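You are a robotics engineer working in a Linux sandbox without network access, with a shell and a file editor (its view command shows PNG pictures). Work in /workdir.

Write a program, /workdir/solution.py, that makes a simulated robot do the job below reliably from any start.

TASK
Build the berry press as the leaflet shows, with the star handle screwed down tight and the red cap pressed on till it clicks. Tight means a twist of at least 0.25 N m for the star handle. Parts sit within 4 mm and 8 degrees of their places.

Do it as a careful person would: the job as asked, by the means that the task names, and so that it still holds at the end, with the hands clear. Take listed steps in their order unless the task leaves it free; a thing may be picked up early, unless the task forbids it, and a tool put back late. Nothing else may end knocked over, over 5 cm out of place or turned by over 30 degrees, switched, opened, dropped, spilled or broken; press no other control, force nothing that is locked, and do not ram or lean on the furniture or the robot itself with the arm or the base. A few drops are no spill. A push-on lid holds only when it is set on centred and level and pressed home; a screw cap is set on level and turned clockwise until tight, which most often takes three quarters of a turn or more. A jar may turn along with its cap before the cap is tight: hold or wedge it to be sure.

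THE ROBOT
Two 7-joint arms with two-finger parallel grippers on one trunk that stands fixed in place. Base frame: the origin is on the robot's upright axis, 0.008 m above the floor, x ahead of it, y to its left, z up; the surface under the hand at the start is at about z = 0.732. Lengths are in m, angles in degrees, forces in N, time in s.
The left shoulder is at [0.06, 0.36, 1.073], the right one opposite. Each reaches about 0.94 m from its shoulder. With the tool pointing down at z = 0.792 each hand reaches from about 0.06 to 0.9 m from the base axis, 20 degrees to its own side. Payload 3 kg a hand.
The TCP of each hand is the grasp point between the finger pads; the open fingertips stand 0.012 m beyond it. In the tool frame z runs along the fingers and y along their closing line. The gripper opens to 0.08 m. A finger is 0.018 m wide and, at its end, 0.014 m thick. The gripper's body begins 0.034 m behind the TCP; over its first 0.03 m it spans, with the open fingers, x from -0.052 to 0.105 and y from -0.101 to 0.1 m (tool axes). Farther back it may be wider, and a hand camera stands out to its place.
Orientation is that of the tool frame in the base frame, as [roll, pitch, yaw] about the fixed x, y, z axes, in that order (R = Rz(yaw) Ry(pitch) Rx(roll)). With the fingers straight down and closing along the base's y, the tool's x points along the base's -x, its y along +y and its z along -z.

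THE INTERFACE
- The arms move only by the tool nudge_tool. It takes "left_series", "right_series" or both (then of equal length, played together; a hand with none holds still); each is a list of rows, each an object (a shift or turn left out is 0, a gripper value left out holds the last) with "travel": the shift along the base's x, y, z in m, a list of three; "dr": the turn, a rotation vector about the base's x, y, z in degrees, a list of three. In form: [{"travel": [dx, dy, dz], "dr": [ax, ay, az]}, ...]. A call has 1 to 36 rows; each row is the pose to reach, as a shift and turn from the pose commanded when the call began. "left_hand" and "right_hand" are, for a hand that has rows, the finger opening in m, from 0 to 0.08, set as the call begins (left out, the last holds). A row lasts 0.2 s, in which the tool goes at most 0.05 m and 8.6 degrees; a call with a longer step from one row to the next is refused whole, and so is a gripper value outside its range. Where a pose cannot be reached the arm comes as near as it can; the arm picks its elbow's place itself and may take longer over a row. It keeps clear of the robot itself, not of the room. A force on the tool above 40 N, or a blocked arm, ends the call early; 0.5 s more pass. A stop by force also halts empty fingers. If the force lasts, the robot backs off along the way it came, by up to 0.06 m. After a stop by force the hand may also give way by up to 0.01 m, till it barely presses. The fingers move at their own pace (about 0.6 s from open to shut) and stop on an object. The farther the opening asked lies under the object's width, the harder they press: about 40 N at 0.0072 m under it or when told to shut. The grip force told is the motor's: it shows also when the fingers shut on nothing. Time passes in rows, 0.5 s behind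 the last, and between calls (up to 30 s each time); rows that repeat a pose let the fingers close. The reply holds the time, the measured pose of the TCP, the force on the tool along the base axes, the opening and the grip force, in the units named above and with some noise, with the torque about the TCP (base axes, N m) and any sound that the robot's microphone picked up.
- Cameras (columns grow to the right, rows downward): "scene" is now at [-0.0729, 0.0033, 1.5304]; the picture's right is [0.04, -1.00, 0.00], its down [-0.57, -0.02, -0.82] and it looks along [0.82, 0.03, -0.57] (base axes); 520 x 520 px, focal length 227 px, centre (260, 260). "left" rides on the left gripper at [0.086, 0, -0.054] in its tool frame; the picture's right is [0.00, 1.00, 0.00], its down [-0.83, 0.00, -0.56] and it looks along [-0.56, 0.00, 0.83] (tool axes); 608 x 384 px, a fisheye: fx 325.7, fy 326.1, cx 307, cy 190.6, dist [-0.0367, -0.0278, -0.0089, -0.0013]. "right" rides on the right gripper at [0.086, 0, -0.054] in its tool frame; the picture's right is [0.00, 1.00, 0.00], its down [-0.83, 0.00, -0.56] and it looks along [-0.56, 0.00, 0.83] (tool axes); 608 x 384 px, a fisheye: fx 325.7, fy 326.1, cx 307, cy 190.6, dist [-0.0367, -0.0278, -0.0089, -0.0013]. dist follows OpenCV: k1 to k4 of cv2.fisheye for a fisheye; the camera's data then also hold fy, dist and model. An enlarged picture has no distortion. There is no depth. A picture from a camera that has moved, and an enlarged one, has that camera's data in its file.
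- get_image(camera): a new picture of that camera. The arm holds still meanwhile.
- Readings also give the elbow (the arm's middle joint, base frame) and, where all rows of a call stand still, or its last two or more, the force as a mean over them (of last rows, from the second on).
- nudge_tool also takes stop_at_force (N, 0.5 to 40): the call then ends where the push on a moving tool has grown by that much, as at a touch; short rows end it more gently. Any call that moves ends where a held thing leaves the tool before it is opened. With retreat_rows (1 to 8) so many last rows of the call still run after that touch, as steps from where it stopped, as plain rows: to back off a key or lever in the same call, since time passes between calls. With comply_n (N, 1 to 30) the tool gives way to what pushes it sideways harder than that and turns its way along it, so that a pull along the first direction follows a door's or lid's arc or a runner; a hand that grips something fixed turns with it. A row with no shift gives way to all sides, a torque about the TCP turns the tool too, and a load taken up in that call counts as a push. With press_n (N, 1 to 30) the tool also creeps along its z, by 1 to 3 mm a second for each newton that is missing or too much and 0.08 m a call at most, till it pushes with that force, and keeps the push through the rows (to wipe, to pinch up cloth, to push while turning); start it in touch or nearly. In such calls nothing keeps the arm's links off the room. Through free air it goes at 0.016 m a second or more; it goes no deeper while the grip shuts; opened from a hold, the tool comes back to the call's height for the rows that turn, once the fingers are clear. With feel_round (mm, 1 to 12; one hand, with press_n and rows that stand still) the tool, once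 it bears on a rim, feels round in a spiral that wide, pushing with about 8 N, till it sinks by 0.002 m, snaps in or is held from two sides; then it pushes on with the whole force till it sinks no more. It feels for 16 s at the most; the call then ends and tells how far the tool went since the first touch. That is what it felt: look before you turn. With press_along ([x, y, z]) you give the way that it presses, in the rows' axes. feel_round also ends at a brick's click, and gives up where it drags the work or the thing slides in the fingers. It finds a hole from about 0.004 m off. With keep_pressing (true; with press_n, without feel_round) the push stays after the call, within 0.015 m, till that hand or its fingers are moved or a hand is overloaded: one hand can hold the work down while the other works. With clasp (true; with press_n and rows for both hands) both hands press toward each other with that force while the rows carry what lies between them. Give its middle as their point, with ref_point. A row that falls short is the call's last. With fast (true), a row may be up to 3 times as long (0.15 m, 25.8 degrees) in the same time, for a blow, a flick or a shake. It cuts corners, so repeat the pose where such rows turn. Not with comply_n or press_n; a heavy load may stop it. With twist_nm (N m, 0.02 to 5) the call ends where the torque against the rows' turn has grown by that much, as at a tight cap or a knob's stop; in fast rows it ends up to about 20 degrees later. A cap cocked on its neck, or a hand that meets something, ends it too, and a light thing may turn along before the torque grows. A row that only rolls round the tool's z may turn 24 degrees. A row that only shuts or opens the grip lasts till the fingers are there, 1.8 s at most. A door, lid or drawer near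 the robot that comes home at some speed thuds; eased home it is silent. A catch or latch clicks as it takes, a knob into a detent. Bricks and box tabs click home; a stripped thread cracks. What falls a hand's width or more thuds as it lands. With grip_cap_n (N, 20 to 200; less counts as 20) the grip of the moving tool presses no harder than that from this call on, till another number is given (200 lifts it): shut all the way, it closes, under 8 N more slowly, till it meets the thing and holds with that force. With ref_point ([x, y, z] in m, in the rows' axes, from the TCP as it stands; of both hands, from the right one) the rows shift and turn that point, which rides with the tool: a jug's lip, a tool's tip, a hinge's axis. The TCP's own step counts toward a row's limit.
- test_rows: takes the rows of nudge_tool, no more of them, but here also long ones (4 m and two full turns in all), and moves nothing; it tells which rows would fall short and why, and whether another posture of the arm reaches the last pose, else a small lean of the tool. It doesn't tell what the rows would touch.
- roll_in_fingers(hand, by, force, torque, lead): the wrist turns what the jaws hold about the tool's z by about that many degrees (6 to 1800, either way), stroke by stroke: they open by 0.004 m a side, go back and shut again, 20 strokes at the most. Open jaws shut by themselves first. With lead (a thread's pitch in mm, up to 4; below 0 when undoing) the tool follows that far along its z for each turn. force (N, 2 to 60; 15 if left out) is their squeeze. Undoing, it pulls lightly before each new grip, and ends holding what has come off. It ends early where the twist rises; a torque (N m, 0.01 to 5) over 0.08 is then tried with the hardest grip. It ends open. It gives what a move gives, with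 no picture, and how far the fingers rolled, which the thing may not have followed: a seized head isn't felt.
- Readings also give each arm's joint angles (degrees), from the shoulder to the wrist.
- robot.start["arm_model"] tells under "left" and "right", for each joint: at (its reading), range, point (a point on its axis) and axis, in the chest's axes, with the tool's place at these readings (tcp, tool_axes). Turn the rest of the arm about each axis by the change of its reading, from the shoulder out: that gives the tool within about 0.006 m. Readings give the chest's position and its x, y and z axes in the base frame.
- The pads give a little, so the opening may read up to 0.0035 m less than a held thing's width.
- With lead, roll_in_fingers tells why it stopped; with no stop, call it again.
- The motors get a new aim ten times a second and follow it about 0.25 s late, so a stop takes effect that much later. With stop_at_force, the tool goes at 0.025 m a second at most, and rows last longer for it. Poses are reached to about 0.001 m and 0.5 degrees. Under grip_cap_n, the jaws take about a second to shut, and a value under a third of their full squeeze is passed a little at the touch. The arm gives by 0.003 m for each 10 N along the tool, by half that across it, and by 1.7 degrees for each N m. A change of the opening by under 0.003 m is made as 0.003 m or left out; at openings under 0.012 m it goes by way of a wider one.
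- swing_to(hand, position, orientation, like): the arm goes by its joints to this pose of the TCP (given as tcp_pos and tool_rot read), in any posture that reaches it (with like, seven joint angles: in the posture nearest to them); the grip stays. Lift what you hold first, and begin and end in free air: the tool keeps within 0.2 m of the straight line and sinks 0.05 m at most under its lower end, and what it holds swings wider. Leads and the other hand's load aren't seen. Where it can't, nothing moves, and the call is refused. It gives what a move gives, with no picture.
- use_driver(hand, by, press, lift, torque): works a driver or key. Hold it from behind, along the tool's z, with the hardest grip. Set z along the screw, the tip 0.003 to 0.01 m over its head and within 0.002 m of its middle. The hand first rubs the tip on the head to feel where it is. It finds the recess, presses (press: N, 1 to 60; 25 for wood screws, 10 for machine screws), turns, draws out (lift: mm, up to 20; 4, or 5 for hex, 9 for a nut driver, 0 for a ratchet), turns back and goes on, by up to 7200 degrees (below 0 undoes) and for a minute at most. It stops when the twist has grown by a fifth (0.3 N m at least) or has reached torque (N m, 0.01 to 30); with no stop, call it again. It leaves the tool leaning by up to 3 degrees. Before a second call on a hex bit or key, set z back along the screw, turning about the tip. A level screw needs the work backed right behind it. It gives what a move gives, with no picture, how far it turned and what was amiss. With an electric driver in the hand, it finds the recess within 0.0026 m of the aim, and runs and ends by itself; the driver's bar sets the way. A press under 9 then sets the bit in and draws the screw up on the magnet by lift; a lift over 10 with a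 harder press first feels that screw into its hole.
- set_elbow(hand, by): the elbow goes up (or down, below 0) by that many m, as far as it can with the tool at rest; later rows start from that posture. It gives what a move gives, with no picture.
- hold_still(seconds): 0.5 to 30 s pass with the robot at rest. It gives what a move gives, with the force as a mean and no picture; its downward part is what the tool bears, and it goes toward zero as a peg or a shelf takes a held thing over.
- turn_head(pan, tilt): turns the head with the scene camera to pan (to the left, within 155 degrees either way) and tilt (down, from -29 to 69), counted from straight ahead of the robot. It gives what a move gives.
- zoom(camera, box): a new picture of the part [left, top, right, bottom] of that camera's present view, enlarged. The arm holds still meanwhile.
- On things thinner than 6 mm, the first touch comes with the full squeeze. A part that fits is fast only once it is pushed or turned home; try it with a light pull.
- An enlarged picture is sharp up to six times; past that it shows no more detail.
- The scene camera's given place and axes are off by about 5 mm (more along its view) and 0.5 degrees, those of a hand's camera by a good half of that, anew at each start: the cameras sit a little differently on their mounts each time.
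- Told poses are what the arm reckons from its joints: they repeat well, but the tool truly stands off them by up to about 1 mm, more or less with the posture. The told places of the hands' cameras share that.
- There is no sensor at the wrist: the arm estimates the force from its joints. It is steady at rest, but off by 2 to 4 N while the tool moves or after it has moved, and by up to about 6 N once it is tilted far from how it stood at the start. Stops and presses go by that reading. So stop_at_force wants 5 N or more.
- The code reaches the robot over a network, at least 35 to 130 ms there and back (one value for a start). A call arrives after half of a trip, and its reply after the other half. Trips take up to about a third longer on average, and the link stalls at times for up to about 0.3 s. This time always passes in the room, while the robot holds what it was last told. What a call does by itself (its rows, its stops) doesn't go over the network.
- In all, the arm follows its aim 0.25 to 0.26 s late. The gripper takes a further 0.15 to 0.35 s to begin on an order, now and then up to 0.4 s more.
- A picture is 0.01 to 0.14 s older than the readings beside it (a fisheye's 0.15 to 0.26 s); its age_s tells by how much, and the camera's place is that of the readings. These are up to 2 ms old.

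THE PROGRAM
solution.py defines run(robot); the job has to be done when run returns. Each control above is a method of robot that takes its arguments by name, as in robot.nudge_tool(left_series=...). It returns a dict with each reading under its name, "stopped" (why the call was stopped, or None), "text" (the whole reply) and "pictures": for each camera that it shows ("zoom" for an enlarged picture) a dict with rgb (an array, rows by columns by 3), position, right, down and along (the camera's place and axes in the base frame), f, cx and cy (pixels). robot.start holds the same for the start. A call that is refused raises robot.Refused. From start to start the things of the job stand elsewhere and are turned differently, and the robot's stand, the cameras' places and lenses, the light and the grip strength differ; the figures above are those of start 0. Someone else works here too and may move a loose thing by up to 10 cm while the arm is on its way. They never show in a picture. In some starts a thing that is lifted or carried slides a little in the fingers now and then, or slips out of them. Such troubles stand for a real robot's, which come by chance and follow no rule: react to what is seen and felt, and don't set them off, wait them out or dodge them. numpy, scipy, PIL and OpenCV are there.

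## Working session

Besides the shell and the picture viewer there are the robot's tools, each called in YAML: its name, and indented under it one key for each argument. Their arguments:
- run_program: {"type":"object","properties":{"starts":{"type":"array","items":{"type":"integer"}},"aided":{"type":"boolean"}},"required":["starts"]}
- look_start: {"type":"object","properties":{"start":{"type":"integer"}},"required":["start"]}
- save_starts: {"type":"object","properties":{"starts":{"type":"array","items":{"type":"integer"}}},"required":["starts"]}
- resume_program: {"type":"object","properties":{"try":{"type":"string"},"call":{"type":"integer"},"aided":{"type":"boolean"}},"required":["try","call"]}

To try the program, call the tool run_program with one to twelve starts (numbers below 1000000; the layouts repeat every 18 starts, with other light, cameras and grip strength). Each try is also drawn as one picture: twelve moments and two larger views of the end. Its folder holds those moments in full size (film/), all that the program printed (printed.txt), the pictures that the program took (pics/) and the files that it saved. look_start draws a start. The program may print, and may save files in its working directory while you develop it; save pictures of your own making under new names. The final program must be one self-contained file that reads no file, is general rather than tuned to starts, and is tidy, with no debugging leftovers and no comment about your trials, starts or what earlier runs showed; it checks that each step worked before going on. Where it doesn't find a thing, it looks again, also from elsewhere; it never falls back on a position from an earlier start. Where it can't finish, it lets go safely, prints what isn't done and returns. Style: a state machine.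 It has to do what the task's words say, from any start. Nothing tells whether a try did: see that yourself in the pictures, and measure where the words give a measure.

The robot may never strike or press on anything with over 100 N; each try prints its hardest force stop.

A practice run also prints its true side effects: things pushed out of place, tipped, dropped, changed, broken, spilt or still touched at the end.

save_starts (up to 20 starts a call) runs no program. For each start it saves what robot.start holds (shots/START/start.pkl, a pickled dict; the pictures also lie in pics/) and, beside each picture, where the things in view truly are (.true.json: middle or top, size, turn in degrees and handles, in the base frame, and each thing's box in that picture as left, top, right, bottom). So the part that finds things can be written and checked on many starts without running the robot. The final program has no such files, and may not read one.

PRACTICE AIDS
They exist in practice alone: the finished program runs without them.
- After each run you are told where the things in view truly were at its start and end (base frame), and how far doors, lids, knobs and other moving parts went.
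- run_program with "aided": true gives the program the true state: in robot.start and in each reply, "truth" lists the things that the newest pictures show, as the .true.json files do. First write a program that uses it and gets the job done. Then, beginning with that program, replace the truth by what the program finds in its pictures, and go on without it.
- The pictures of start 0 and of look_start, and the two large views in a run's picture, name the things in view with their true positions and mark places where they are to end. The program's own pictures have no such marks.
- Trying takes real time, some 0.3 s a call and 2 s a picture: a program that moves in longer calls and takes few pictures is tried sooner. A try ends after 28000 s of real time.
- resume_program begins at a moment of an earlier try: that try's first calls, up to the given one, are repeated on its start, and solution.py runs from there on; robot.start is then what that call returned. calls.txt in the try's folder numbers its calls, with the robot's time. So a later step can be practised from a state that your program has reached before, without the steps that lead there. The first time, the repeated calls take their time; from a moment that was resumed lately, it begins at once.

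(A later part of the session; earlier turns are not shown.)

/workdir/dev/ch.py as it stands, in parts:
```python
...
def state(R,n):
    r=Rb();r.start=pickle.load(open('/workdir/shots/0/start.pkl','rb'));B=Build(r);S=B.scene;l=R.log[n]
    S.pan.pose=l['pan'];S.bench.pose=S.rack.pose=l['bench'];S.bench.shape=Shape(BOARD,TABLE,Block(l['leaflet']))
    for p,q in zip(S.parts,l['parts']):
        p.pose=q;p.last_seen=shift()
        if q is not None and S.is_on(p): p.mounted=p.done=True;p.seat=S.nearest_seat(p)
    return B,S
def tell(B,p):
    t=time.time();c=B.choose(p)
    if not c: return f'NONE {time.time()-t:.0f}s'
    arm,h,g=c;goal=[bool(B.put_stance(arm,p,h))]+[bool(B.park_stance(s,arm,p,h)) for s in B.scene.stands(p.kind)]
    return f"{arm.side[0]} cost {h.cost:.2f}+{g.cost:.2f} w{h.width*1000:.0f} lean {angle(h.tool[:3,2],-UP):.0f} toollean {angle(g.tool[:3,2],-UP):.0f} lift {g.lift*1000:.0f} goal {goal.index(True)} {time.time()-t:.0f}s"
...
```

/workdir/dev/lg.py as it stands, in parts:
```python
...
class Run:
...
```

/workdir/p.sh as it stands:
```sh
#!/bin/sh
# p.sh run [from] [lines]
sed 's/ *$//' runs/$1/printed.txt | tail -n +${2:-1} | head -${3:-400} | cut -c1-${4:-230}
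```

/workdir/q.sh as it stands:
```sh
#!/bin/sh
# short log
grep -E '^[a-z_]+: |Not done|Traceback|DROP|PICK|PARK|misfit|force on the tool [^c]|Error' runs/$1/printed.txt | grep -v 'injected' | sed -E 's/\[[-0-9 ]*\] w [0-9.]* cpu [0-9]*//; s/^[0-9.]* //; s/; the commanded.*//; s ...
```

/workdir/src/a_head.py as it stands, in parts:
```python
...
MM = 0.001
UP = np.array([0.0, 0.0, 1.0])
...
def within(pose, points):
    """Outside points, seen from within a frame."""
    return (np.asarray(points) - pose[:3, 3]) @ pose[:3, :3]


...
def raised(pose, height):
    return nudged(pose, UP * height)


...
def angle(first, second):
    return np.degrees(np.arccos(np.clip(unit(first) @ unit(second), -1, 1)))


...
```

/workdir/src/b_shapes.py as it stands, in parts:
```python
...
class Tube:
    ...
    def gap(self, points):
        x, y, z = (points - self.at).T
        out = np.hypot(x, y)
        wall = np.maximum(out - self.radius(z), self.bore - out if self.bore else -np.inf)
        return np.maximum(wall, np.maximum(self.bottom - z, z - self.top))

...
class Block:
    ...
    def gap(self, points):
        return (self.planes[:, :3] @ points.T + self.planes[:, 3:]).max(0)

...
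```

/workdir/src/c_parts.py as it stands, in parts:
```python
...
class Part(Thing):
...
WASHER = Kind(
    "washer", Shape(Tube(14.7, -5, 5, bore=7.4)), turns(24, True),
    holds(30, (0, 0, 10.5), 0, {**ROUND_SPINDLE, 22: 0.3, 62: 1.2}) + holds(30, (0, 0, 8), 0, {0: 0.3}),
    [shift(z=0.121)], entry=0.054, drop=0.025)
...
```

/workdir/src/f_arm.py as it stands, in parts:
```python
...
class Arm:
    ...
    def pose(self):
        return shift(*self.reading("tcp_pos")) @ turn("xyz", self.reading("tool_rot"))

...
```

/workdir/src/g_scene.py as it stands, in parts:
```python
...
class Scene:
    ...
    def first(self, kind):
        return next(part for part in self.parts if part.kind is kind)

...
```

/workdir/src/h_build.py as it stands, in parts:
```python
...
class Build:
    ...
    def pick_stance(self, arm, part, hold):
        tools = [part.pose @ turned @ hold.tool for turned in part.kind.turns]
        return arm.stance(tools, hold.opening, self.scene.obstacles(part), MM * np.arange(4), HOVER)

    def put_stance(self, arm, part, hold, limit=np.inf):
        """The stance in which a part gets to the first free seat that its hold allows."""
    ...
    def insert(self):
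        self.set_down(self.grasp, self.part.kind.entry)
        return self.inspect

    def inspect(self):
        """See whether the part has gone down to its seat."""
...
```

```bash
cd /workdir && grep -n 'DROP hoop' runs/038_start192/printed.txt; ./p.sh 038_start192 $(grep -n 'DROP hoop' runs/038_start192/printed.txt | cut -d: -f1) 25 200
```

```text
149:DROP hoop 8 13 [609.1  75.7 877.9]
DROP hoop 8 13 [609.1  75.7 877.9]
carry: the left hand did not arrive: injected
446.1 # 268 RECOVER hoop l [ 47  33  -9 107 -52  60 -48] w 0.0 cpu 55
449.7 # 270 FIND hoop l [ 47  27  -9 108 -51  63 -52] w 0.0059 cpu 55
    492.8 # 291 set_elbow [] [0.42, -0.4995, 1.0704] [-0.9, 1.6, -1.4] 0.0799
    523.5 # 301 set_elbow [] [0.4202, 0.4992, 1.07] [0.8, -0.8, -0.9] 0.0799
    644.6 # 338 set_elbow [] [0.42, 0.4995, 1.07] [0.4, -0.7, 0.8] 0.0799
    681.2 # 351 set_elbow [] [0.4283, -0.2529, 0.9253] [-0.8, -1.2, -3.6] 0.0799
find: the hoop is not to be seen
718.7 # 364 RECOVER hoop l [106 -13 -86 150 -78  73 -32] w 0.0799 cpu 142
729.9 # 366 FIND hoop l [ 91 -24 -68 150 -78  84 -38] w 0.0799 cpu 142
    738.7 # 378 set_elbow [] [0.42, 0.4993, 1.0697] [0.1, -1.5, -0.4] 0.0799
      #385 fit hoop v2 q0.58 moved [ -6.7   2.4 -15. ] [ 4.2  1.3 -0. ] tilt 4/18 err [-4.1 -2.5 11.8]
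      #385 fit hoop v2 q0.56 moved [5.2 1.4 1.3] [ 0.6 -3.2  0.3] tilt 42/18 err [-11.8  -4.5 -19.2]
    791.3 # 395 set_elbow [] [0.701, -0.1104, 0.9477] [-1.6, 0.1, -2.2] 0.0799
    905.1 # 431 set_elbow [] [0.7387, -0.2452, 0.9262] [-1.2, -0.7, -1.0] 0.0799
find: the hoop is not to be seen
1001.1 # 462 RECOVER hoop l [  -4  -11   -8  156  -26   17 -139] w 0.0799 cpu 235
1013.2 # 464 FIND hoop l [  -2  -18  -10  154  -22   26 -143] w 0.0799 cpu 235
      #482 fit hoop v2 q0.62 moved [ -1.3   4.9 -15.2] [0.  2.8 0. ] tilt 3/18 err [ 1.3  0.  11.7]
      #482 fit hoop v2 q0.57 moved [4.8 1.1 0.9] [ 0.3 -3.2  0.7] tilt 42/18 err [-12.1  -4.8 -19.6]
    1055.4 # 486 set_elbow [] [0.4195, -0.5005, 1.0697] [-2.9, -0.2, -2.7] 0.0799
    1076.1 # 493 set_elbow [] [0.6998, -0.1102, 0.9476] [-0.4, -1.2, -3.5] 0.0799
    1187.0 # 529 set_elbow [] [0.7385, -0.2453, 0.9265] [-0.8, -0.9, -1.3] 0.0799
find: the hoop is not to be seen
```

View /workdir/runs/038_start192/film.png

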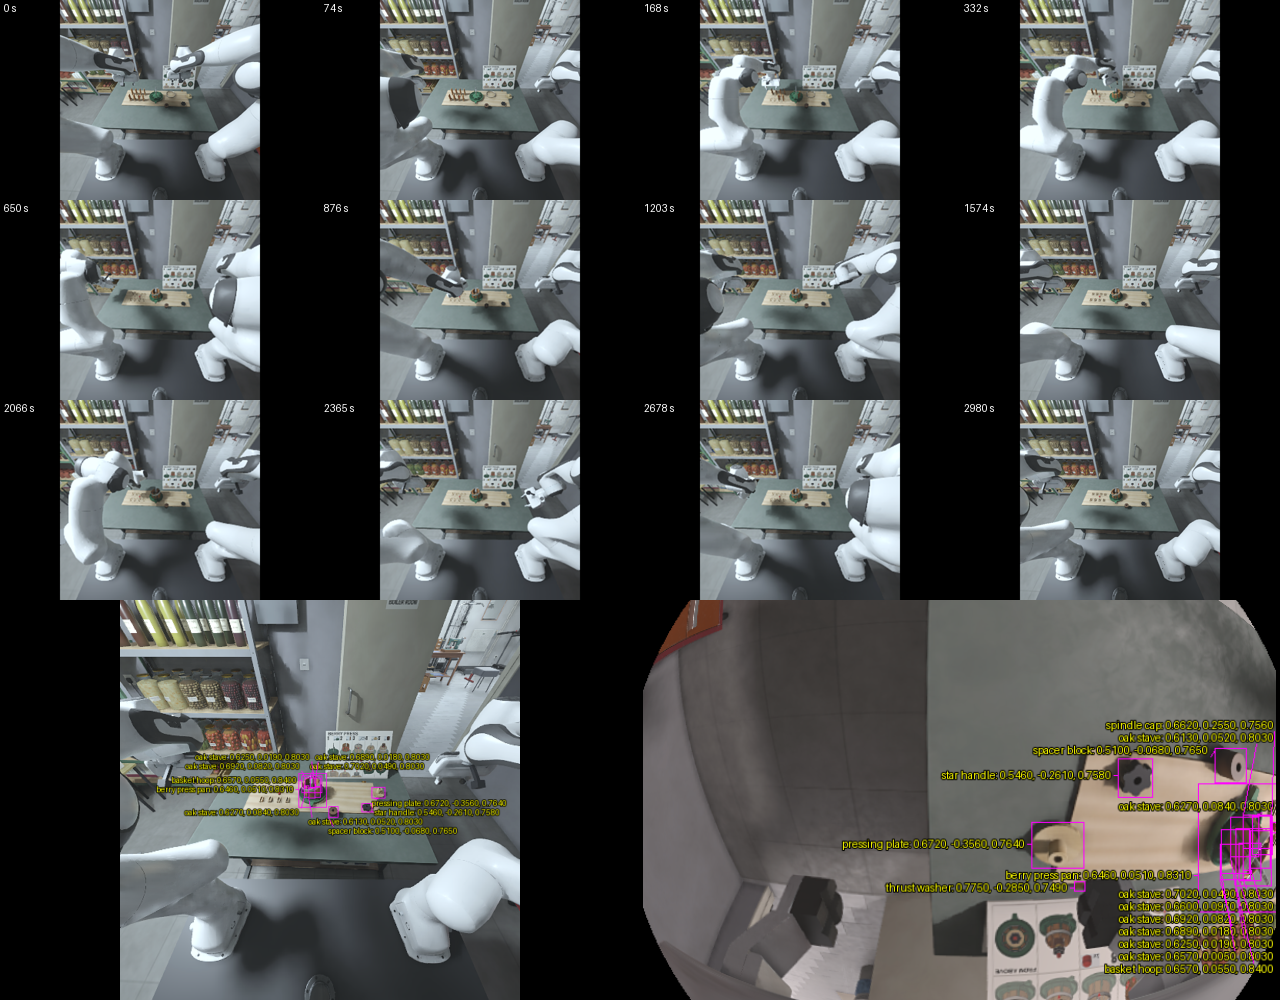

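```bash
cd /workdir && for d in runs/0[2-3]*; do python - "$d" <<'E'
import sys,re
d=sys.argv[1]
try: L=open(d+'/printed.txt').read().split('\n')
except: sys.exit()
last='';out=[];picks=0
for i,l in enumerate(L):
    m=re.match(r'[\d.]+ # \d+ (PICK) ([a-z ]+?) [lr] ',l)
    if m: last=m.group(2);picks+=1
    if re.match(r'[a-z_]+: .*(left the tool|not in the fingers)',l) and not any('DROP' in x for x in L[max(0,i-3):i]): out.append(f"{picks}:{last}:{l.split(':')[0]}")
print(d[5:],picks,'built' if any('is built' in l for l in L) else '',out)
E
done 2>&1 | tail -60
```

```text
020_start3 0  []
021_start3 0  []
022_start3 0  []
023_start3 0  []
024_start3 0  []
025_start3 0  []
026_start3 0  []
027_start3 5 built []
028_start108 9  []
028_start118 9  []
028_start119 9  []
028_start120 9  []
029_start108 0  []
030_start108 0  []
031_start108 0  []
032_start118 0  []
033_start118 0  []
034_start118 0  []
035_start108 14 built []
035_start118 13  []
035_start119 14 built []
035_start120 14 built []
036_start181 4  []
036_start182 14 built []
036_start183 14 built []
036_start184 8  ['6:stave:carry']
036_start185 14 built []
036_start190 8  ['6:stave:carry']
037_start186 9  []
037_start187 15  []
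037_start188 11  []
037_start189 15  []
038_start191 26 built ['12:pressing plate:pick', '13:pressing plate:pick', '14:pressing plate:pick', '15:pressing plate:pick']
038_start192 9  []
038_start193 21  ['7:stave:carry', '12:stave:park', '14:stave:carry']
038_start194 16  ['15:washer:pick']
```

```bash
cd /workdir && ./q.sh 038_start191 110 | tail -32; grep -n 'washer is not in' runs/038_start194/printed.txt; ./p.sh 038_start194 $(( $(grep -n 'washer is not in' runs/038_start194/printed.txt | head -1| cut -d: -f1) - 8)) 22 170
```

```text
# 501 PICK pressing plate r  cost 0.28 lift 0 hold 2
pick: the pressing plate is not in the fingers
# 532 PICK pressing plate r  cost 0.29 lift 0 hold 3
pick: the pressing plate is not in the fingers
# 556 PICK pressing plate r  cost 0.27 lift 0 hold 0
OK [ 0.4 -0.4  0.5]
# 582 PICK spacer r  cost 0.23 lift 0 hold 0
DROP spacer 4 13 [ 605.7 -138.8  982.9]
# 619 PICK spacer r  cost 0.25 lift 0 hold 0
OK [0.7 0.5 0.4]
drag: the washer had to be slid into the open
# 673 PICK washer r  cost 0.19 lift 1 hold 0
DROP washer 7 17 [569.1 -93.4 961.1]
# 712 PICK washer l  cost 0.47 lift 0 hold 0
OK [0.4 0.5 0.3]
# 738 PICK star handle r  cost 0.13 lift 0 hold 0
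DROP star handle 14 24 [ 625.  -144.1  964.3]
# 793 PICK star handle l  cost 0.99 lift 3 hold 18
# 798 PARK star handle l  
park: the star handle needs another grip
# 830 PICK star handle r  cost 0.34 lift 0 hold 28
OK [1.  9.1 0.5]
OK [0.4 0.4 0.6]
# 876 PICK red cap l  cost 0.49 lift 2 hold 3
DROP red cap 4 16 [753.9 165.6 964.5]
# 913 PICK red cap l  cost 1.88 lift 1 hold 23
# 918 PARK red cap l  
park: the red cap needs another grip
# 962 PICK red cap r  cost 0.20 lift 0 hold 7
OK [0.2 1.2 1.1]
OK [0.6 0.2 0.3]
OK [ 1.5 -0.4  0.3]
247:pick: the washer is not in the fingers
      #453 fit pan v2 q0.74 moved [0.8 0.4 0.1] [-0.  0.  0.] tilt 0/0 err [ 0.1 -0.6  0.4]
      #453 fit block v2 q0.79 moved [ 0.   0.2 -0.8] [-0.4  0.2 -0. ] tilt 1/0 err [-0.2  0.3  0.3]
      misfit [ 0.4 -0.1  0.6] hoop d0@14 z75 t0 plate d1@5 z51 t0 block d1@5 z94 t0 | 0 0 0 0 0 -0 0 0
787.8 # 453 APPROACH washer l [ 41  34   4 100 -52  68 -50] w 0.08 cpu 130
      #458 fit washer v1 q0.74 moved [ 2.  -0.9 -1.2] [-10.4 -15.1  -0.6] tilt 17/0 err [ 3.2 -2.3 -1.4]
    806.6 # 459 set_elbow [] [0.5635, -0.1879, 0.8068] [-1.4, -0.4, -0.3] 0.0798
      #462 fit washer v2 q0.72 moved [-0.8  1.   0.9] [ 0.4 -1.5  0.4] tilt 19/0 err [ 2.4 -1.3 -0.5]
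811.1 # 462 PICK washer r [-5 41 12 99 10 65 29] w 0.058 cpu 135 cost 0.28 lift 2 hold 0
pick: the washer is not in the fingers
818.9 # 465 RECOVER washer r [-5 46 12 99 10 59 28] w 0.0 cpu 135
822.0 # 467 FIND washer r [ -5  40  12 101  10  63  29] w 0.0061 cpu 135
826.5 # 478 APPROACH washer r [-21 -28  -1 147   0  61 -21] w 0.0061 cpu 138
      #482 fit washer v1 q0.77 moved [-1.9  1.6  0.6] [-0.7 -2.1  0.1] tilt 0/0 err [ 0.3  0.2 -0.1]
      #485 fit washer v2 q0.77 moved [ 0.  -0.2  0.5] [ 0.3 -0.3  0. ] tilt 0/0 err [ 0.3 -0.1  0.4]
      #488 fit washer v3 q0.78 moved [ 0.  -0.1  0.2] [-0.6  0.  -0. ] tilt 1/0 err [ 0.3 -0.2  0.6]
849.5 # 488 PICK washer r [ 31  44 -18 100 -17  34 -88] w 0.058 cpu 146 cost 0.25 lift 0 hold 2
859.9 # 492 CARRY washer r [ 31  46 -18  99 -18  34 -87] w 0.0288 cpu 146
      #493 fit washer v1 q0.92 moved [ 0.3  0.2 -0.1] [-0.  0. -0.] tilt 1/0 err [-0.2 -0.7  0.5]
      #493 fit washer v1 q0.89 moved [ 0.8  0.2 -0.5] [-0.1  0.5 -0. ] tilt 1/0 err [ 0.  -1.   1.1]
      #493 fit washer v1 q0.88 moved [ 0.8  0.3 -0.5] [0.1 0.6 0.3] tilt 1/0 err [-0.  -1.   1.1]
    865.0 # 496 nudge_tool ['heard: thud'] [0.6725, -0.0087, 0.9629] [-1.1, -0.9, 0.0] 0.0367
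DROP washer 8 15 [672.5  -8.7 962.9]
```

```bash
cd /workdir && ./p.sh 038_start191 $(( $(grep -n 'plate is not in' runs/038_start191/printed.txt | head -1| cut -d: -f1) - 9)) 48 150
```

```text
      #433 fit plate v2 q0.78 moved [-3.1 -8.9  0.3] [-0.1 -5.  -5.9] tilt 131/130 err [ 0.4 -0.8  0. ]
      #433 fit plate v2 q0.77 moved [ 1.2 -1.8 -0.7] [3.8 0.9 0.5] tilt 131/130 err [ 0.3 -0.9  0. ]
      #433 fit plate v2 q0.78 moved [  1.6  -6.9 -10. ] [-25.6  -3.9  -0.6] tilt 131/130 err [ 0.5 -0.5  1.3]
      #433 fit plate v2 q0.77 moved [-4.6  8.6 -0.3] [33.4  7.6  5.5] tilt 131/130 err [ 0.3 -1.2 -0.4]
      #433 fit plate v2 q0.78 moved [ 0.8  8.9 -1.6] [ 27.1  -9.9 -16.1] tilt 131/130 err [ 0.3 -1.2 -0.4]
721.2 # 433 APPROACH pressing plate r [ -21   18   24  122  -22   22 -160] w 0.0802 cpu 114
      #436 fit plate v1 q0.89 moved [0.  0.4 0.9] [ 0.5 -0.1 -0.1] tilt 131/130 err [ 0.3 -0.7  0.5]
      #439 fit plate v2 q0.91 moved [-0.3  0.3  0.4] [ 0.4 -0.   0.2] tilt 131/130 err [ 0.1 -0.4  0.9]
741.2 # 439 PICK pressing plate r [  9  45   6  92 -48  68 -52] w 0.0559 cpu 115 cost 0.27 lift 0 hold 2
pick: the pressing plate is not in the fingers
747.8 # 442 RECOVER pressing plate r [  9  50   6  92 -49  64 -50] w 0.0 cpu 115
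751.0 # 444 FIND pressing plate r [  9  44   6  94 -47  67 -52] w 0.0061 cpu 115
      #463 fit plate v2 q0.81 moved [-0.3  1.5 -0.3] [3.4 1.9 2.4] tilt 132/130 err [ 0.5 -0.8  0.4]
      #463 fit plate v2 q0.55 moved [-2.1 -2.1  1.7] [ 3.5 -6.  -5.8] tilt 48/130 err [ -0.7 -20.8  18. ]
      #463 fit plate v2 q0.77 moved [-0.8 12.2  0.1] [33.  -1.   1.7] tilt 132/130 err [ 0.5 -1.  -0.1]
770.0 # 463 APPROACH pressing plate r [ -32   20   35  123  -29   23 -156] w 0.0802 cpu 132
      #466 fit plate v1 q0.85 moved [-0.1  0.7  0.3] [0.2 0.1 0.1] tilt 132/130 err [ 0.4 -0.   0.6]
      #469 fit plate v2 q0.85 moved [-0.   0.  -0.3] [ 0.1 -0.  -0. ] tilt 131/130 err [ 0.4 -0.   0.3]
792.7 # 469 PICK pressing plate r [  0  45  14  94 -53  71 -42] w 0.0559 cpu 133 cost 0.27 lift 0 hold 2
pick: the pressing plate is not in the fingers
799.4 # 472 RECOVER pressing plate r [  1  50  12  92 -54  68 -40] w 0.0 cpu 133
802.8 # 474 FIND pressing plate r [  1  44  13  95 -52  70 -42] w 0.0061 cpu 133
      #494 fit plate v2 q0.89 moved [ 1.7  3.2 -1.2] [ 8.4 -3.1 -7.8] tilt 130/129 err [ 0.6 -0.5 -0.5]
      #494 fit plate v2 q0.89 moved [-3.7  8.4 -1.4] [16.4 15.1  7.5] tilt 130/129 err [ 0.9 -0.6 -0.2]
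      #494 fit plate v2 q0.88 moved [-3.2 -2.5 -4.8] [-11.4   5.8  12.3] tilt 129/129 err [ 1.  -0.5  0.5]
      #494 fit plate v2 q0.65 moved [-0.8  0.8  0.2] [4.7 2.8 0.8] tilt 50/129 err [  9.7 -18.9  16.4]
      #494 fit plate v2 q0.55 moved [5.8 8.9 2. ] [ 23.5 -12.5 -23.4] tilt 136/129 err [-0.4 -5.9  2.7]
827.1 # 494 APPROACH pressing plate r [-14  39 -10  90  55  87  44] w 0.0802 cpu 151
      #498 fit plate v1 q0.81 moved [-0.1 -0.2  1.6] [-0.8  0.   0.3] tilt 130/129 err [ 0.5 -0.7  1. ]
      #501 fit plate v2 q0.81 moved [0.2 0.5 0.5] [ 0.3 -0.2 -0.5] tilt 130/129 err [ 0.7 -0.2  1.5]
853.5 # 501 PICK pressing plate r [ 17  44  -8  96 -44  61 -70] w 0.0559 cpu 152 cost 0.28 lift 0 hold 2
pick: the pressing plate is not in the fingers
860.0 # 504 RECOVER pressing plate r [ 17  48  -8  97 -45  57 -66] w 0.0 cpu 152
863.2 # 506 FIND pressing plate r [ 17  42  -8 100 -45  60 -68] w 0.0061 cpu 152
      #526 fit plate v2 q0.76 moved [-2.1  2.  -6.4] [2.2 0.3 1. ] tilt 118/117 err [ 0.6 -1.2  0.9]
      #526 fit plate v2 q0.59 moved [0.  0.9 0.2] [2.1 0.3 1. ] tilt 62/117 err [ -2.  -24.5  11.9]
887.4 # 526 APPROACH pressing plate r [  0  44 -32  89  67  96  40] w 0.0802 cpu 167
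      #529 fit plate v1 q0.76 moved [-0.7  0.4  0.6] [-1.  -0.8 -0.8] tilt 119/117 err [-0.2 -0.8  1.5]
      #532 fit plate v2 q0.75 moved [ 0.3  0.1 -0.4] [0.1 0.2 0.4] tilt 119/117 err [ 0.2 -0.7  1.1]
910.4 # 532 PICK pressing plate r [ 35  46 -30 103 -31  55 -51] w 0.0559 cpu 169 cost 0.29 lift 0 hold 3
pick: the pressing plate is not in the fingers
917.0 # 535 RECOVER pressing plate r [ 34  53 -30 100 -30  52 -50] w 0.0 cpu 169
920.2 # 537 FIND pressing plate r [ 35  46 -31 103 -31  54 -52] w 0.0061 cpu 169
925.4 # 550 APPROACH pressing plate r [ 23 -37 -40 146 -25  66   0] w 0.0061 cpu 172
      #553 fit plate v1 q0.92 moved [1.3 0.5 0.1] [-0.2 -0.1  0. ] tilt 1/0 err [1.2 0.8 0.3]
      #556 fit plate v2 q0.85 moved [-0.2  0.2  0.5] [0.3 0.  0. ] tilt 0/0 err [1.  1.  0.8]
940.7 # 556 PICK pressing plate r [ 26  50 -32  95 -17  65 -50] w 0.0559 cpu 177 cost 0.27 lift 0 hold 0
950.8 # 560 CARRY pressing plate r [ 26  52 -32  95 -16  64 -51] w 0.0274 cpu 177
```

```bash
cd /workdir && ./p.sh 038_start191 $(( $(grep -n 'washer had to be' runs/038_start191/printed.txt | head -1| cut -d: -f1) - 4)) 22 170; cat dev/ch.py
```

```text
      #638 fit pan v2 q0.84 moved [ 0.  -0.  -0.1] [ 0. -0. -0.] tilt 0/0 err [ 0.6 -0.6  0.5]
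      #638 fit block v2 q0.71 moved [0.5 0.2 0.3] [-0.6 -0.1  0. ] tilt 0/0 err [ 0.5 -0.8  1. ]
      misfit [0.7 0.5 0.4] hoop d1@121 z75 t0 plate d0@271 z51 t0 block d1@177 z94 t0 | 0 0 -0 0 -0 0 0 -4
    1086.5 # 641 nudge_tool ['stopped in row 19 (right hand): the force on the tool changed by as much as was asked'] [0.5323, -0.1278, 0.7621] [0.4, -1.3, -0.7] 0.0
drag: the washer had to be slid into the open
1091.4 # 642 RECOVER washer r [ 36  26  -6 144  14  10   2] w 0.0 cpu 200
1095.2 # 644 FIND washer r [ 39  17 -10 147  10  16   5] w 0.0061 cpu 200
      #664 fit washer v2 q0.76 moved [2.  5.2 0.3] [-0.  13.6 -0.4] tilt 9/0 err [1.  0.5 0.7]
      #664 fit washer v2 q0.80 moved [ 1.3  1.4 -2.4] [ 6.2 -8.  -0. ] tilt 5/0 err [0.3 0.3 1.2]
      #664 fit washer v2 q0.80 moved [ 1.3  2.4 -1.1] [-3.3 -2.6 -0.6] tilt 11/0 err [0.3 1.3 2.5]
      #664 fit washer v2 q0.75 moved [ 1.7  1.5 -2.3] [ 3.  10.3 -0.3] tilt 4/0 err [0.7 0.4 1.3]
      #664 fit washer v2 q0.85 moved [ 1.6  2.2 -5.9] [-3.7 27.3  3.8] tilt 18/0 err [0.6 1.1 2.9]
      #664 fit washer v2 q0.70 moved [ 1.8  1.4 -6.5] [24.4 14.8  4.2] tilt 18/0 err [0.9 0.3 2.3]
      #664 fit washer v2 q0.70 moved [ 1.2  1.8 -4.2] [-19.4  -4.   -1.1] tilt 25/0 err [0.2 0.7 4.6]
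      #664 fit washer v2 q0.73 moved [ 1.5  1.4 -6.5] [32.8 -3.1  0. ] tilt 12/0 err [0.5 0.3 2.4]
      #664 fit washer v2 q0.70 moved [ 0.9  1.4 -5.3] [ 10.7 -27.5  -2.9] tilt 16/0 err [-0.1  0.3  3.5]
      #664 fit washer v2 q0.67 moved [ 0.9  1.7 -4.5] [34.2 21.3  6.4] tilt 35/0 err [-0.1  0.6  5.9]
      #664 fit washer v2 q0.69 moved [ 0.9  1.5 -5.2] [-20.9  20.    7.3] tilt 32/0 err [-0.1  0.4  4.9]
      #664 fit washer v2 q0.64 moved [ 0.8  1.3 -4.2] [ -5.4 -31.1  -3.3] tilt 29/0 err [-0.2  0.2  5.9]
1117.0 # 664 APPROACH washer r [ 17  -1 -20 152  71  61  34] w 0.0802 cpu 208
      #667 fit washer v1 q0.77 moved [ 0.2 -0.5 -2.3] [-8.5 12.8  0. ] tilt 3/0 err [0.9 0.6 0.6]
      #670 fit washer v2 q0.77 moved [-0.1  0.1 -0.3] [-0.8  1.1  0. ] tilt 2/0 err [0.7 0.7 0.3]
import sys;sys.path.insert(0,'dev')
from lg import *
class Rb: pass
def state(R,n):
    r=Rb();r.start=pickle.load(open('/workdir/shots/0/start.pkl','rb'));B=Build(r);S=B.scene;l=R.log[n]
    S.pan.pose=l['pan'];S.bench.pose=S.rack.pose=l['bench'];S.bench.shape=Shape(BOARD,TABLE,Block(l['leaflet']))
    for p,q in zip(S.parts,l['parts']):
        p.pose=q;p.last_seen=shift()
        if q is not None and S.is_on(p): p.mounted=p.done=True;p.seat=S.nearest_seat(p)
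    return B,S
def tell(B,p):
    t=time.time();c=B.choose(p)
    if not c: return f'NONE {time.time()-t:.0f}s'
    arm,h,g=c;goal=[bool(B.put_stance(arm,p,h))]+[bool(B.park_stance(s,arm,p,h)) for s in B.scene.stands(p.kind)]
    return f"{arm.side[0]} cost {h.cost:.2f}+{g.cost:.2f} w{h.width*1000:.0f} lean {angle(h.tool[:3,2],-UP):.0f} toollean {angle(g.tool[:3,2],-UP):.0f} lift {g.lift*1000:.0f} goal {goal.index(True)} {time.time()-t:.0f}s"
if __name__=='__main__':
    for r in sys.argv[1:]:
        R=Run(r);F=[f for f in R.fits if f['state']=='find' and len(f['views'])==2]
        for n in F[0]['n'],F[-1]['n']:
            f=max((f for f in F if f['n']==n),key=lambda f:f['q']);B,S=state(R,n);p=S.parts[R.log[n]['part']];p.pose=f['pose'];print(r,n,tell(B,p))
```

```bash
cd /workdir && ./p.sh 038_start193 $(( $(grep -n 'DROP spacer' runs/038_start193/printed.txt | head -1| cut -d: -f1) - 1)) 200 170 | grep -v -E 'set_elbow|RECOVER' | head -50
```

```text
    1633.9 # 800 nudge_tool ['heard: thud'] [0.6719, -0.1311, 0.9889] [0.6, 2.1, 1.9] 0.0534
DROP spacer 19 38 [ 671.9 -131.1  988.9]
carry: the right hand did not arrive: injected
1639.9 # 803 FIND spacer r [ 14  26  13  87 -20  78 -20] w 0.0061 cpu 612
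      #823 fit block v2 q0.67 moved [-0.8  2.   0.1] [ 0.7 -2.7  1.9] tilt 90/90 err [-0.2 -0.4 -0.3]
      #823 fit block v2 q0.69 moved [-0.7  2.   0.1] [ 0.4 -0.7  1.5] tilt 90/90 err [-0.2 -0.3 -0.3]
      #823 fit block v2 q0.67 moved [ 3.   1.  -5.5] [-29.3  -4.2 -23.7] tilt 89/90 err [-2.  -1.   1.9]
      #823 fit block v2 q0.58 moved [ 2.8  0.5 -5.1] [27.9  4.1 22.3] tilt 87/90 err [-2.2 -1.5  2.3]
      #831 fit block v2 q0.71 moved [-0.4  2.3 -0.1] [0.2 0.5 2.3] tilt 90/90 err [ 0.1 -0.  -0.5]
      #831 fit block v2 q0.72 moved [-0.4  2.2 -0.1] [-0.1  0.4  2.2] tilt 90/90 err [ 0.1 -0.1 -0.5]
      #831 fit block v2 q0.68 moved [ 4.  -2.4 -6.7] [-26.2  -3.5  -9.4] tilt 86/90 err [-0.7  1.   0.7]
      #848 fit block v2 q0.81 moved [-0.8  1.6 -0.3] [-1.6 -0.2  2.3] tilt 92/90 err [-0.3 -0.7 -0.7]
      #848 fit block v2 q0.79 moved [-0.8  1.5 -0.5] [-1.5 -0.6  2.3] tilt 88/90 err [-0.3 -0.8 -0.9]
      #848 fit block v2 q0.71 moved [-0.5  5.8 -7.3] [24.3  2.9  0.8] tilt 84/90 err [-0.3 -2.   0. ]
find: the spacer is not to be seen
1881.2 # 893 FIND spacer l [ 28  -5   0 147 -68  63 -44] w 0.08 cpu 673
      #912 fit block v2 q0.71 moved [-0.3  2.4 -0.3] [ 1.1 -0.4  2.7] tilt 91/90 err [ 0.2  0.1 -0.7]
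      #912 fit block v2 q0.71 moved [-0.7 -2.8 -0.2] [ 1.   0.6 -8.5] tilt 89/90 err [ 0.2  0.3 -0.6]
      #912 fit block v2 q0.62 moved [ 3.3  6.8 -4.8] [30.8  4.1 25.4] tilt 90/90 err [-2.1 -0.7  2.6]
      #912 fit block v2 q0.68 moved [ 3.  -3.1 -2.5] [-12.4  -2.8  11.8] tilt 87/90 err [-1.6  0.4  1.9]
      #918 fit block v2 q0.72 moved [ 2.4 -0.2 -1.3] [ 0.9 -1.2 -3.9] tilt 74/90 err [-2.3  3.3  3.1]
      #918 fit block v2 q0.83 moved [-0.7  2.2  0.8] [-0.5  0.9  1.9] tilt 90/90 err [-0.2 -0.1  0.4]
      #918 fit block v2 q0.83 moved [-0.7  2.2  0.7] [-0.5  0.9  1.8] tilt 90/90 err [-0.2 -0.1  0.3]
      #918 fit block v2 q0.60 moved [ 1.1  0.2 -0.1] [ 2.1 -9.7 -2.2] tilt 100/90 err [-3.5  3.7 -0.5]
      #918 fit block v2 q0.56 moved [ 1.  -2.3 -0.9] [-6.  -5.1 -5.4] tilt 67/90 err [-3.3  6.6  6.4]
      #918 fit block v2 q0.58 moved [-4.9  0.7 -2.2] [-3.3 13.8  2.3] tilt 59/90 err [1.4 3.5 6.1]
      #918 fit block v2 q0.67 moved [7.8 4.  0.9] [-9.  22.3  2.1] tilt 68/90 err [-2.7  2.3  9.1]
      #934 fit block v2 q0.88 moved [-0.7  1.3 -0.3] [-2.3 -0.2  2.6] tilt 88/90 err [-0.1 -1.  -0.8]
      #934 fit block v2 q0.90 moved [-0.7  1.3 -0.3] [-2.2 -0.2  2.4] tilt 92/90 err [-0.2 -1.  -0.8]
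      #934 fit block v2 q0.90 moved [-1.   2.6 -6.2] [26.6  4.3  1.3] tilt 87/90 err [-0.5  0.3  1.2]
      #934 fit block v2 q0.59 moved [-0.8  0.5 -0.2] [ 0.7 -5.6 -1.7] tilt 6/90 err [-0.2 -1.9 -1.7]
      #934 fit block v2 q0.59 moved [-1.5  3.2 -5.1] [-18.7   0.   -3.7] tilt 12/90 err [-0.9  0.8  1.9]
      #934 fit block v2 q0.86 moved [-1.7 -1.4 -4.8] [-30.5  -2.2 -10.7] tilt 90/90 err [-0.8  1.7  2.6]
find: the spacer is not to be seen
2092.2 # 975 FIND spacer l [  25  -13  -26  147  -31   31 -126] w 0.08 cpu 741
      #995 fit block v2 q0.68 moved [-0.9  2.4 -0.1] [ 1.9 -3.1  2. ] tilt 91/90 err [-0.4  0.1 -0.5]
      #995 fit block v2 q0.68 moved [-0.8  2.4 -0.3] [1.4 0.1 2.1] tilt 89/90 err [-0.2  0.  -0.7]
      #1002 fit block v2 q0.75 moved [ 2.8 -0.1 -1.5] [ 1.3 -2.7 -4.1] tilt 72/90 err [-1.8  3.4  2.9]
      #1002 fit block v2 q0.82 moved [-0.7  2.1  0.7] [-0.7  0.8  1.7] tilt 91/90 err [-0.2 -0.3  0.3]
      #1002 fit block v2 q0.84 moved [-0.7  2.1  0.6] [-0.5 -0.5  1.7] tilt 89/90 err [-0.1 -0.2  0.2]
      #1002 fit block v2 q0.58 moved [ 1.1  0.2 -0.2] [ 4.2 -9.9 -1.9] tilt 101/90 err [-3.5  3.6 -0.6]
      #1002 fit block v2 q0.80 moved [ 2.7 -0.6 -3.1] [-19.9   2.3  -6.3] tilt 79/90 err [-1.9  2.8  4.3]
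      #1002 fit block v2 q0.79 moved [-6.7  0.9 -5.1] [-5.2 21.6  4.1] tilt 67/90 err [-0.3  3.7  3.2]
      #1002 fit block v2 q0.77 moved [-11.2  -3.2  -4.9] [ 3.4 -7.8 -4.8] tilt 67/90 err [ 1.   4.7 -0.5]
      #1018 fit block v2 q0.90 moved [-0.4  1.5 -0.5] [-2.  -0.4  2.1] tilt 92/90 err [ 0.1 -0.8 -0.9]
      #1018 fit block v2 q0.89 moved [-0.4  1.5 -0.5] [-1.9 -0.3  2.3] tilt 88/90 err [ 0.1 -0.8 -0.9]
      #1018 fit block v2 q0.88 moved [-0.8  2.7 -6.6] [27.   2.9  1.3] tilt 87/90 err [-0.3  0.3  0.8]
      #1018 fit block v2 q0.56 moved [-1.1  2.8 -5.5] [-17.7  -0.5  -3. ] tilt 13/90 err [-0.5  0.5  1.5]
      #1018 fit block v2 q0.87 moved [ 3.7 -1.5 -4.7] [-25.1  -8.    0.7] tilt 86/90 err [-1.   2.   2.7]
find: the spacer is not to be seen
```

```bash
cd /workdir && grep -hE '^[a-z_]+: ' runs/03[5-8]*/printed.txt | sed -E 's/; the commanded.*//; s/[0-9]+/N/g' | cut -c1-120 | sort | uniq -c | sort -rn | head -30; cat > /tmp/t.py <<'E'
import sys;sys.path.insert(0,'dev')
from ch import *
R=Run('038_start191');B,S=state(R,638);p=S.first(WASHER)
print(p.place,within(S.bench.pose,p.place),angle(p.pose[:3,2],UP),S.pan.place,[(t['name'],t['centre'],t['tilt']) for t in R.log[638]['truth'] if 'stave' not in t['name']])
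print(tell(B,p))
for q in S.parts[8:]: print(q.kind.name,q.pose is not None and q.place)
E
python /tmp/t.py
```

```text
     28 carry: the left hand did not arrive: injected
     28 approach: there is no way to take the stave
     17 carry: the right hand did not arrive: injected
      9 find: the hoop is not to be seen
      8 find: the spacer is not to be seen
      7 park: the left hand did not arrive: stopped in row N (left hand): the force on the tool passed its limit at N N (the rea
      6 approach: the red cap is not where it should be
      5 park: the stave needs another grip
      5 find: the washer is not to be seen
      5 approach: the stave is not where it should be
      4 pick: the pressing plate is not in the fingers
      4 drag: the washer had to be slid into the open
      4 approach: the left hand did not arrive: stopped in row N (left hand): the force on the tool passed its limit at N N (the
      3 pick: the hand met something on its way to the stave
      3 carry: the left hand did not arrive: stopped in row N (left hand): the held thing left the tool
      2 inspect: the pressing plate is not where it should be
      2 insert: the stave caught on the way to its seat
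      2 find: the pressing plate is not to be seen
      2 drag: the stave had to be slid into the open
      1 pick: the washer is not in the fingers
      1 park: the star handle needs another grip
      1 park: the red cap needs another grip
      1 park: the left hand did not arrive: stopped in row N (left hand): the held thing left the tool
      1 inspect: the stave is N mm beside and N mm above its seat
      1 drag: the spacer had to be slid into the open
      1 drag: the pressing plate had to be slid into the open
      1 carry: the stave is not in the fingers
      1 carry: the left hand did not arrive: it fell short
      1 approach: the washer is not where it should be
      1 approach: the left hand did not arrive: it fell short
[ 0.53 -0.13  0.74] [-0.13 -0.09 -0.  ] 22.552640663140124 [ 0.65 -0.05  0.74] [('berry press pan', [0.649, -0.04, 0.824], 0), ('basket hoop', [0.654, -0.052, 0.814], 0), ('pressing plate', [0.653, -0.051, 0.79], 0), ('spacer block', [0.654, -0.051, 0.833], 0), ('thrust washer', [0.527, -0.128, 0.741], 28), ('star handle', [0.536, -0.441, 0.743], 2), ('spindle cap', [0.788, 0.239, 0.74], 0), ('press parts board', [0.658, -0.038, 0.742], 0)]
NONE 1s
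hoop [ 0.66 -0.05  0.82]
pressing plate [ 0.65 -0.05  0.79]
spacer [ 0.65 -0.05  0.83]
washer [ 0.53 -0.13  0.74]
star handle [ 0.54 -0.44  0.74]
red cap [0.79 0.24 0.74]
```

```bash
cd /workdir && cat > /tmp/t.py <<'E'
import sys;sys.path.insert(0,'dev')
from ch import *
R=Run('038_start191');B,S=state(R,638);p=S.first(WASHER)
np.set_printoptions(precision=4)
print(p.place,within(S.bench.pose,p.place),within(S.bench.pose,p.pose[:3,2]+S.bench.place), S.bench.gap(p.skin).min())
a=B.arms[1]
for dz in 0,1,2,3:
  q=Part(p.shape,raised(p.pose,dz*MM),kind=p.kind);S.parts[11]=q
  print(dz,[(i,round(B.pick_stance(a,q,h).cost,1),round(B.put_stance(a,q,h).cost,1)) for i,h in enumerate(p.kind.holds) if B.pick_stance(a,q,h)])
E
python /tmp/t.py
```

```text
[ 0.5322 -0.1283  0.7355] [-0.13   -0.0862 -0.0035] [-0.3829  0.0216  0.9235] -0.004706816959258191
0 []
1 [(2, np.float64(0.4), np.float64(0.8))]
2 [(2, np.float64(0.4), np.float64(0.8))]
3 [(0, np.float64(0.6), np.float64(0.7)), (2, np.float64(0.3), np.float64(0.8))]
```

```bash
cd /workdir && python - <<'E'
from ed import *
import ed,inspect;print(inspect.getsource(ed))
E
for r in 036_start184 036_start190 038_start193; do grep -E 'nudge_tool.*left the tool' runs/$r/printed.txt | cut -c1-220; done; cat dev/sn.py dev/dr.py
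```

```text
import glob
def sub(old,new,n=1):
    fs=[f for f in sorted(glob.glob('/workdir/src/*.py'))+['/workdir/dev/debug.py'] if old in open(f).read()]
    assert len(fs)==1,(fs,old[:80])
    s=open(fs[0]).read();assert n==0 or s.count(old)==n,(s.count(old),old[:80])
    open(fs[0],'w').write(s.replace(old,new))
def between(a,b,new):
    fs=[f for f in sorted(glob.glob('/workdir/src/*.py')) if a in open(f).read()];assert len(fs)==1,(fs,a)
    s=open(fs[0]).read();i=s.index(a);j=s.index(b,i+1) if b else len(s)
    open(fs[0],'w').write(s[:i]+new+s[j:])

    316.1 # 196 nudge_tool ['stopped in row 4 (left hand): the held thing left the tool'] [0.7485, 0.2416, 0.9682] [2.1, 0.1, -2.2] 0.0
    314.7 # 191 nudge_tool ['heard: thud', 'stopped in row 30 (left hand): the held thing left the tool'] [0.5681, -0.0338, 0.963] [-0.2, -1.2, -2.1] 0.0
    400.7 # 228 nudge_tool ['stopped in row 6 (left hand): the held thing left the tool'] [0.8069, 0.1656, 0.7906] [-0.1, 0.1, -1.7] 0.0
    840.3 # 422 nudge_tool ['stopped in row 5 (left hand): the held thing left the tool'] [0.7906, 0.1156, 0.8849] [-1.3, 0.0, -2.2] 0.0
    1088.7 # 528 nudge_tool ['heard: thud', 'stopped in row 10 (left hand): the held thing left the tool'] [0.6773, 0.1656, 0.9682] [-3.6, 0.7, -2.6] 0.0
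import sys,re;sys.path.insert(0,'dev')
from ch import *
from dr import drops,TN
for r in sys.argv[1:]:
    out=[]
    for R,n0,hv,kind,t,found,nxt in drops(r):
        B,S=state(R,hv[0]);l=R.log[hv[0]];V=[R.view(n) for n in hv];t0=time.time()
        known=[p[:3,3] for p in l['parts'] if p is not None]
        T={tuple(x['centre']):x for n in range(n0,hv[1]+1) if n in R.log for x in R.log[n]['truth'] or [] if x['name'].endswith(TN[kind.name]) and min(norm(k-x['centre']) for k in known)>.012}
        F=[f for f in R.fits if f['n']==hv[1] and len(f['views'])==2];last=F[0]['start']
        lost=S.lost(kind)
        for p in lost: p.last_seen=last
        S.search_nearby(kind,V,last[:3,3]);G=[(p,agreement(p,V,S.things())) for p in lost if p.pose is not None]
        o=f'{r[-3:]} {n0} lost {len(lost)}:'
        for c,x in T.items():
            c=np.array(c);d=norm((c-last[:3,3])[:2])
            if d>.2: continue
            got=max([q for p,q in G if norm(p.place-c)<.009]+[0]);out+=[(hv[0],p.pose) for p,q in G if norm(p.place-c)<.009]
            o+=f" [d{d*1000:.0f} z{(c[2]-l['bench'][2,3])*1000:.0f} t{x['tilt']} {got:.2f}]"
        print(o,'false',[round(float(q),2) for p,q in G if all(norm(p.place-c)>.009 for c in T)],round(time.time()-t0),'s',flush=True)
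    pickle.dump(out,open(f'/tmp/found_{r}.pkl','wb'))
import sys,re;sys.path.insert(0,'dev')
from lg import *
TN={'stave':'stave','hoop':'hoop','pressing plate':'plate','spacer':'block','washer':'washer','star handle':'handle','red cap':'cap'}
def drops(r):
    R=Run(r);txt=open(R.d+'/printed.txt').read()
    for m in re.finditer(r'(?:DROP|left the tool).*?# (\d+) FIND',txt,re.S):
        n0=int(m[1]);ns=[]
        for n in sorted(R.log):
            if n>n0:
                if R.log[n]['state']!='find': break
                ns.append(n)
        hv=[n for n in ns if R.log[n]['cam']!='scene'][:2];l=R.log[hv[0]];kind=ORDER[l['part']]
        known=[p[:3,3] for p in l['parts'] if p is not None]
        T=[x for n in ns for x in R.log[n]['truth'] or [] if x['name'].endswith(TN[kind.name])]
        t=max(T,key=lambda x:min(norm(k-x['centre']) for k in known)) if T else None
        nxt=min([n for n in R.log if n>ns[-1]]+[10**6]);found=R.log[nxt]['parts'][l['part']] if nxt in R.log else None
        yield R,n0,hv,kind,t,found,nxt
if __name__=='__main__':
  ims=[]
  for r in sys.argv[1:]:
    for R,n0,hv,kind,t,found,nxt in drops(r):
        if t is None: print(r,n0,'no truth');continue
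        V=[R.view(n) for n in hv];v=min(V,key=lambda v:norm(v.project(np.array(t['centre']))-v.centre));c=v.project(np.array(t['centre']))
        k=250/(0.17*v.scale(np.array(t['centre'])));M=np.array([[-k,0,125+k*c[0]],[0,-k,125+k*c[1]]]);im=cv2.warpAffine(v.rgb,M,(250,250),flags=cv2.INTER_CUBIC)
        if found is not None:
            for u in v.project(carry(found,kind.shape.outline(within(found,v.eye),.004)[:,:3])): cv2.circle(im,tuple((M[:,2]-u*k).round().astype(int).tolist()),1,(0,255,255),-1)
        e='none' if found is None else round(norm(found[:3,3]-t['centre'])*1000)
        cv2.putText(im,f"{r[-3:]}#{n0} t{t['tilt']} e{e}",(3,16),0,.55,(255,255,0),2);ims.append(im)
  sheet(ims,6)
```

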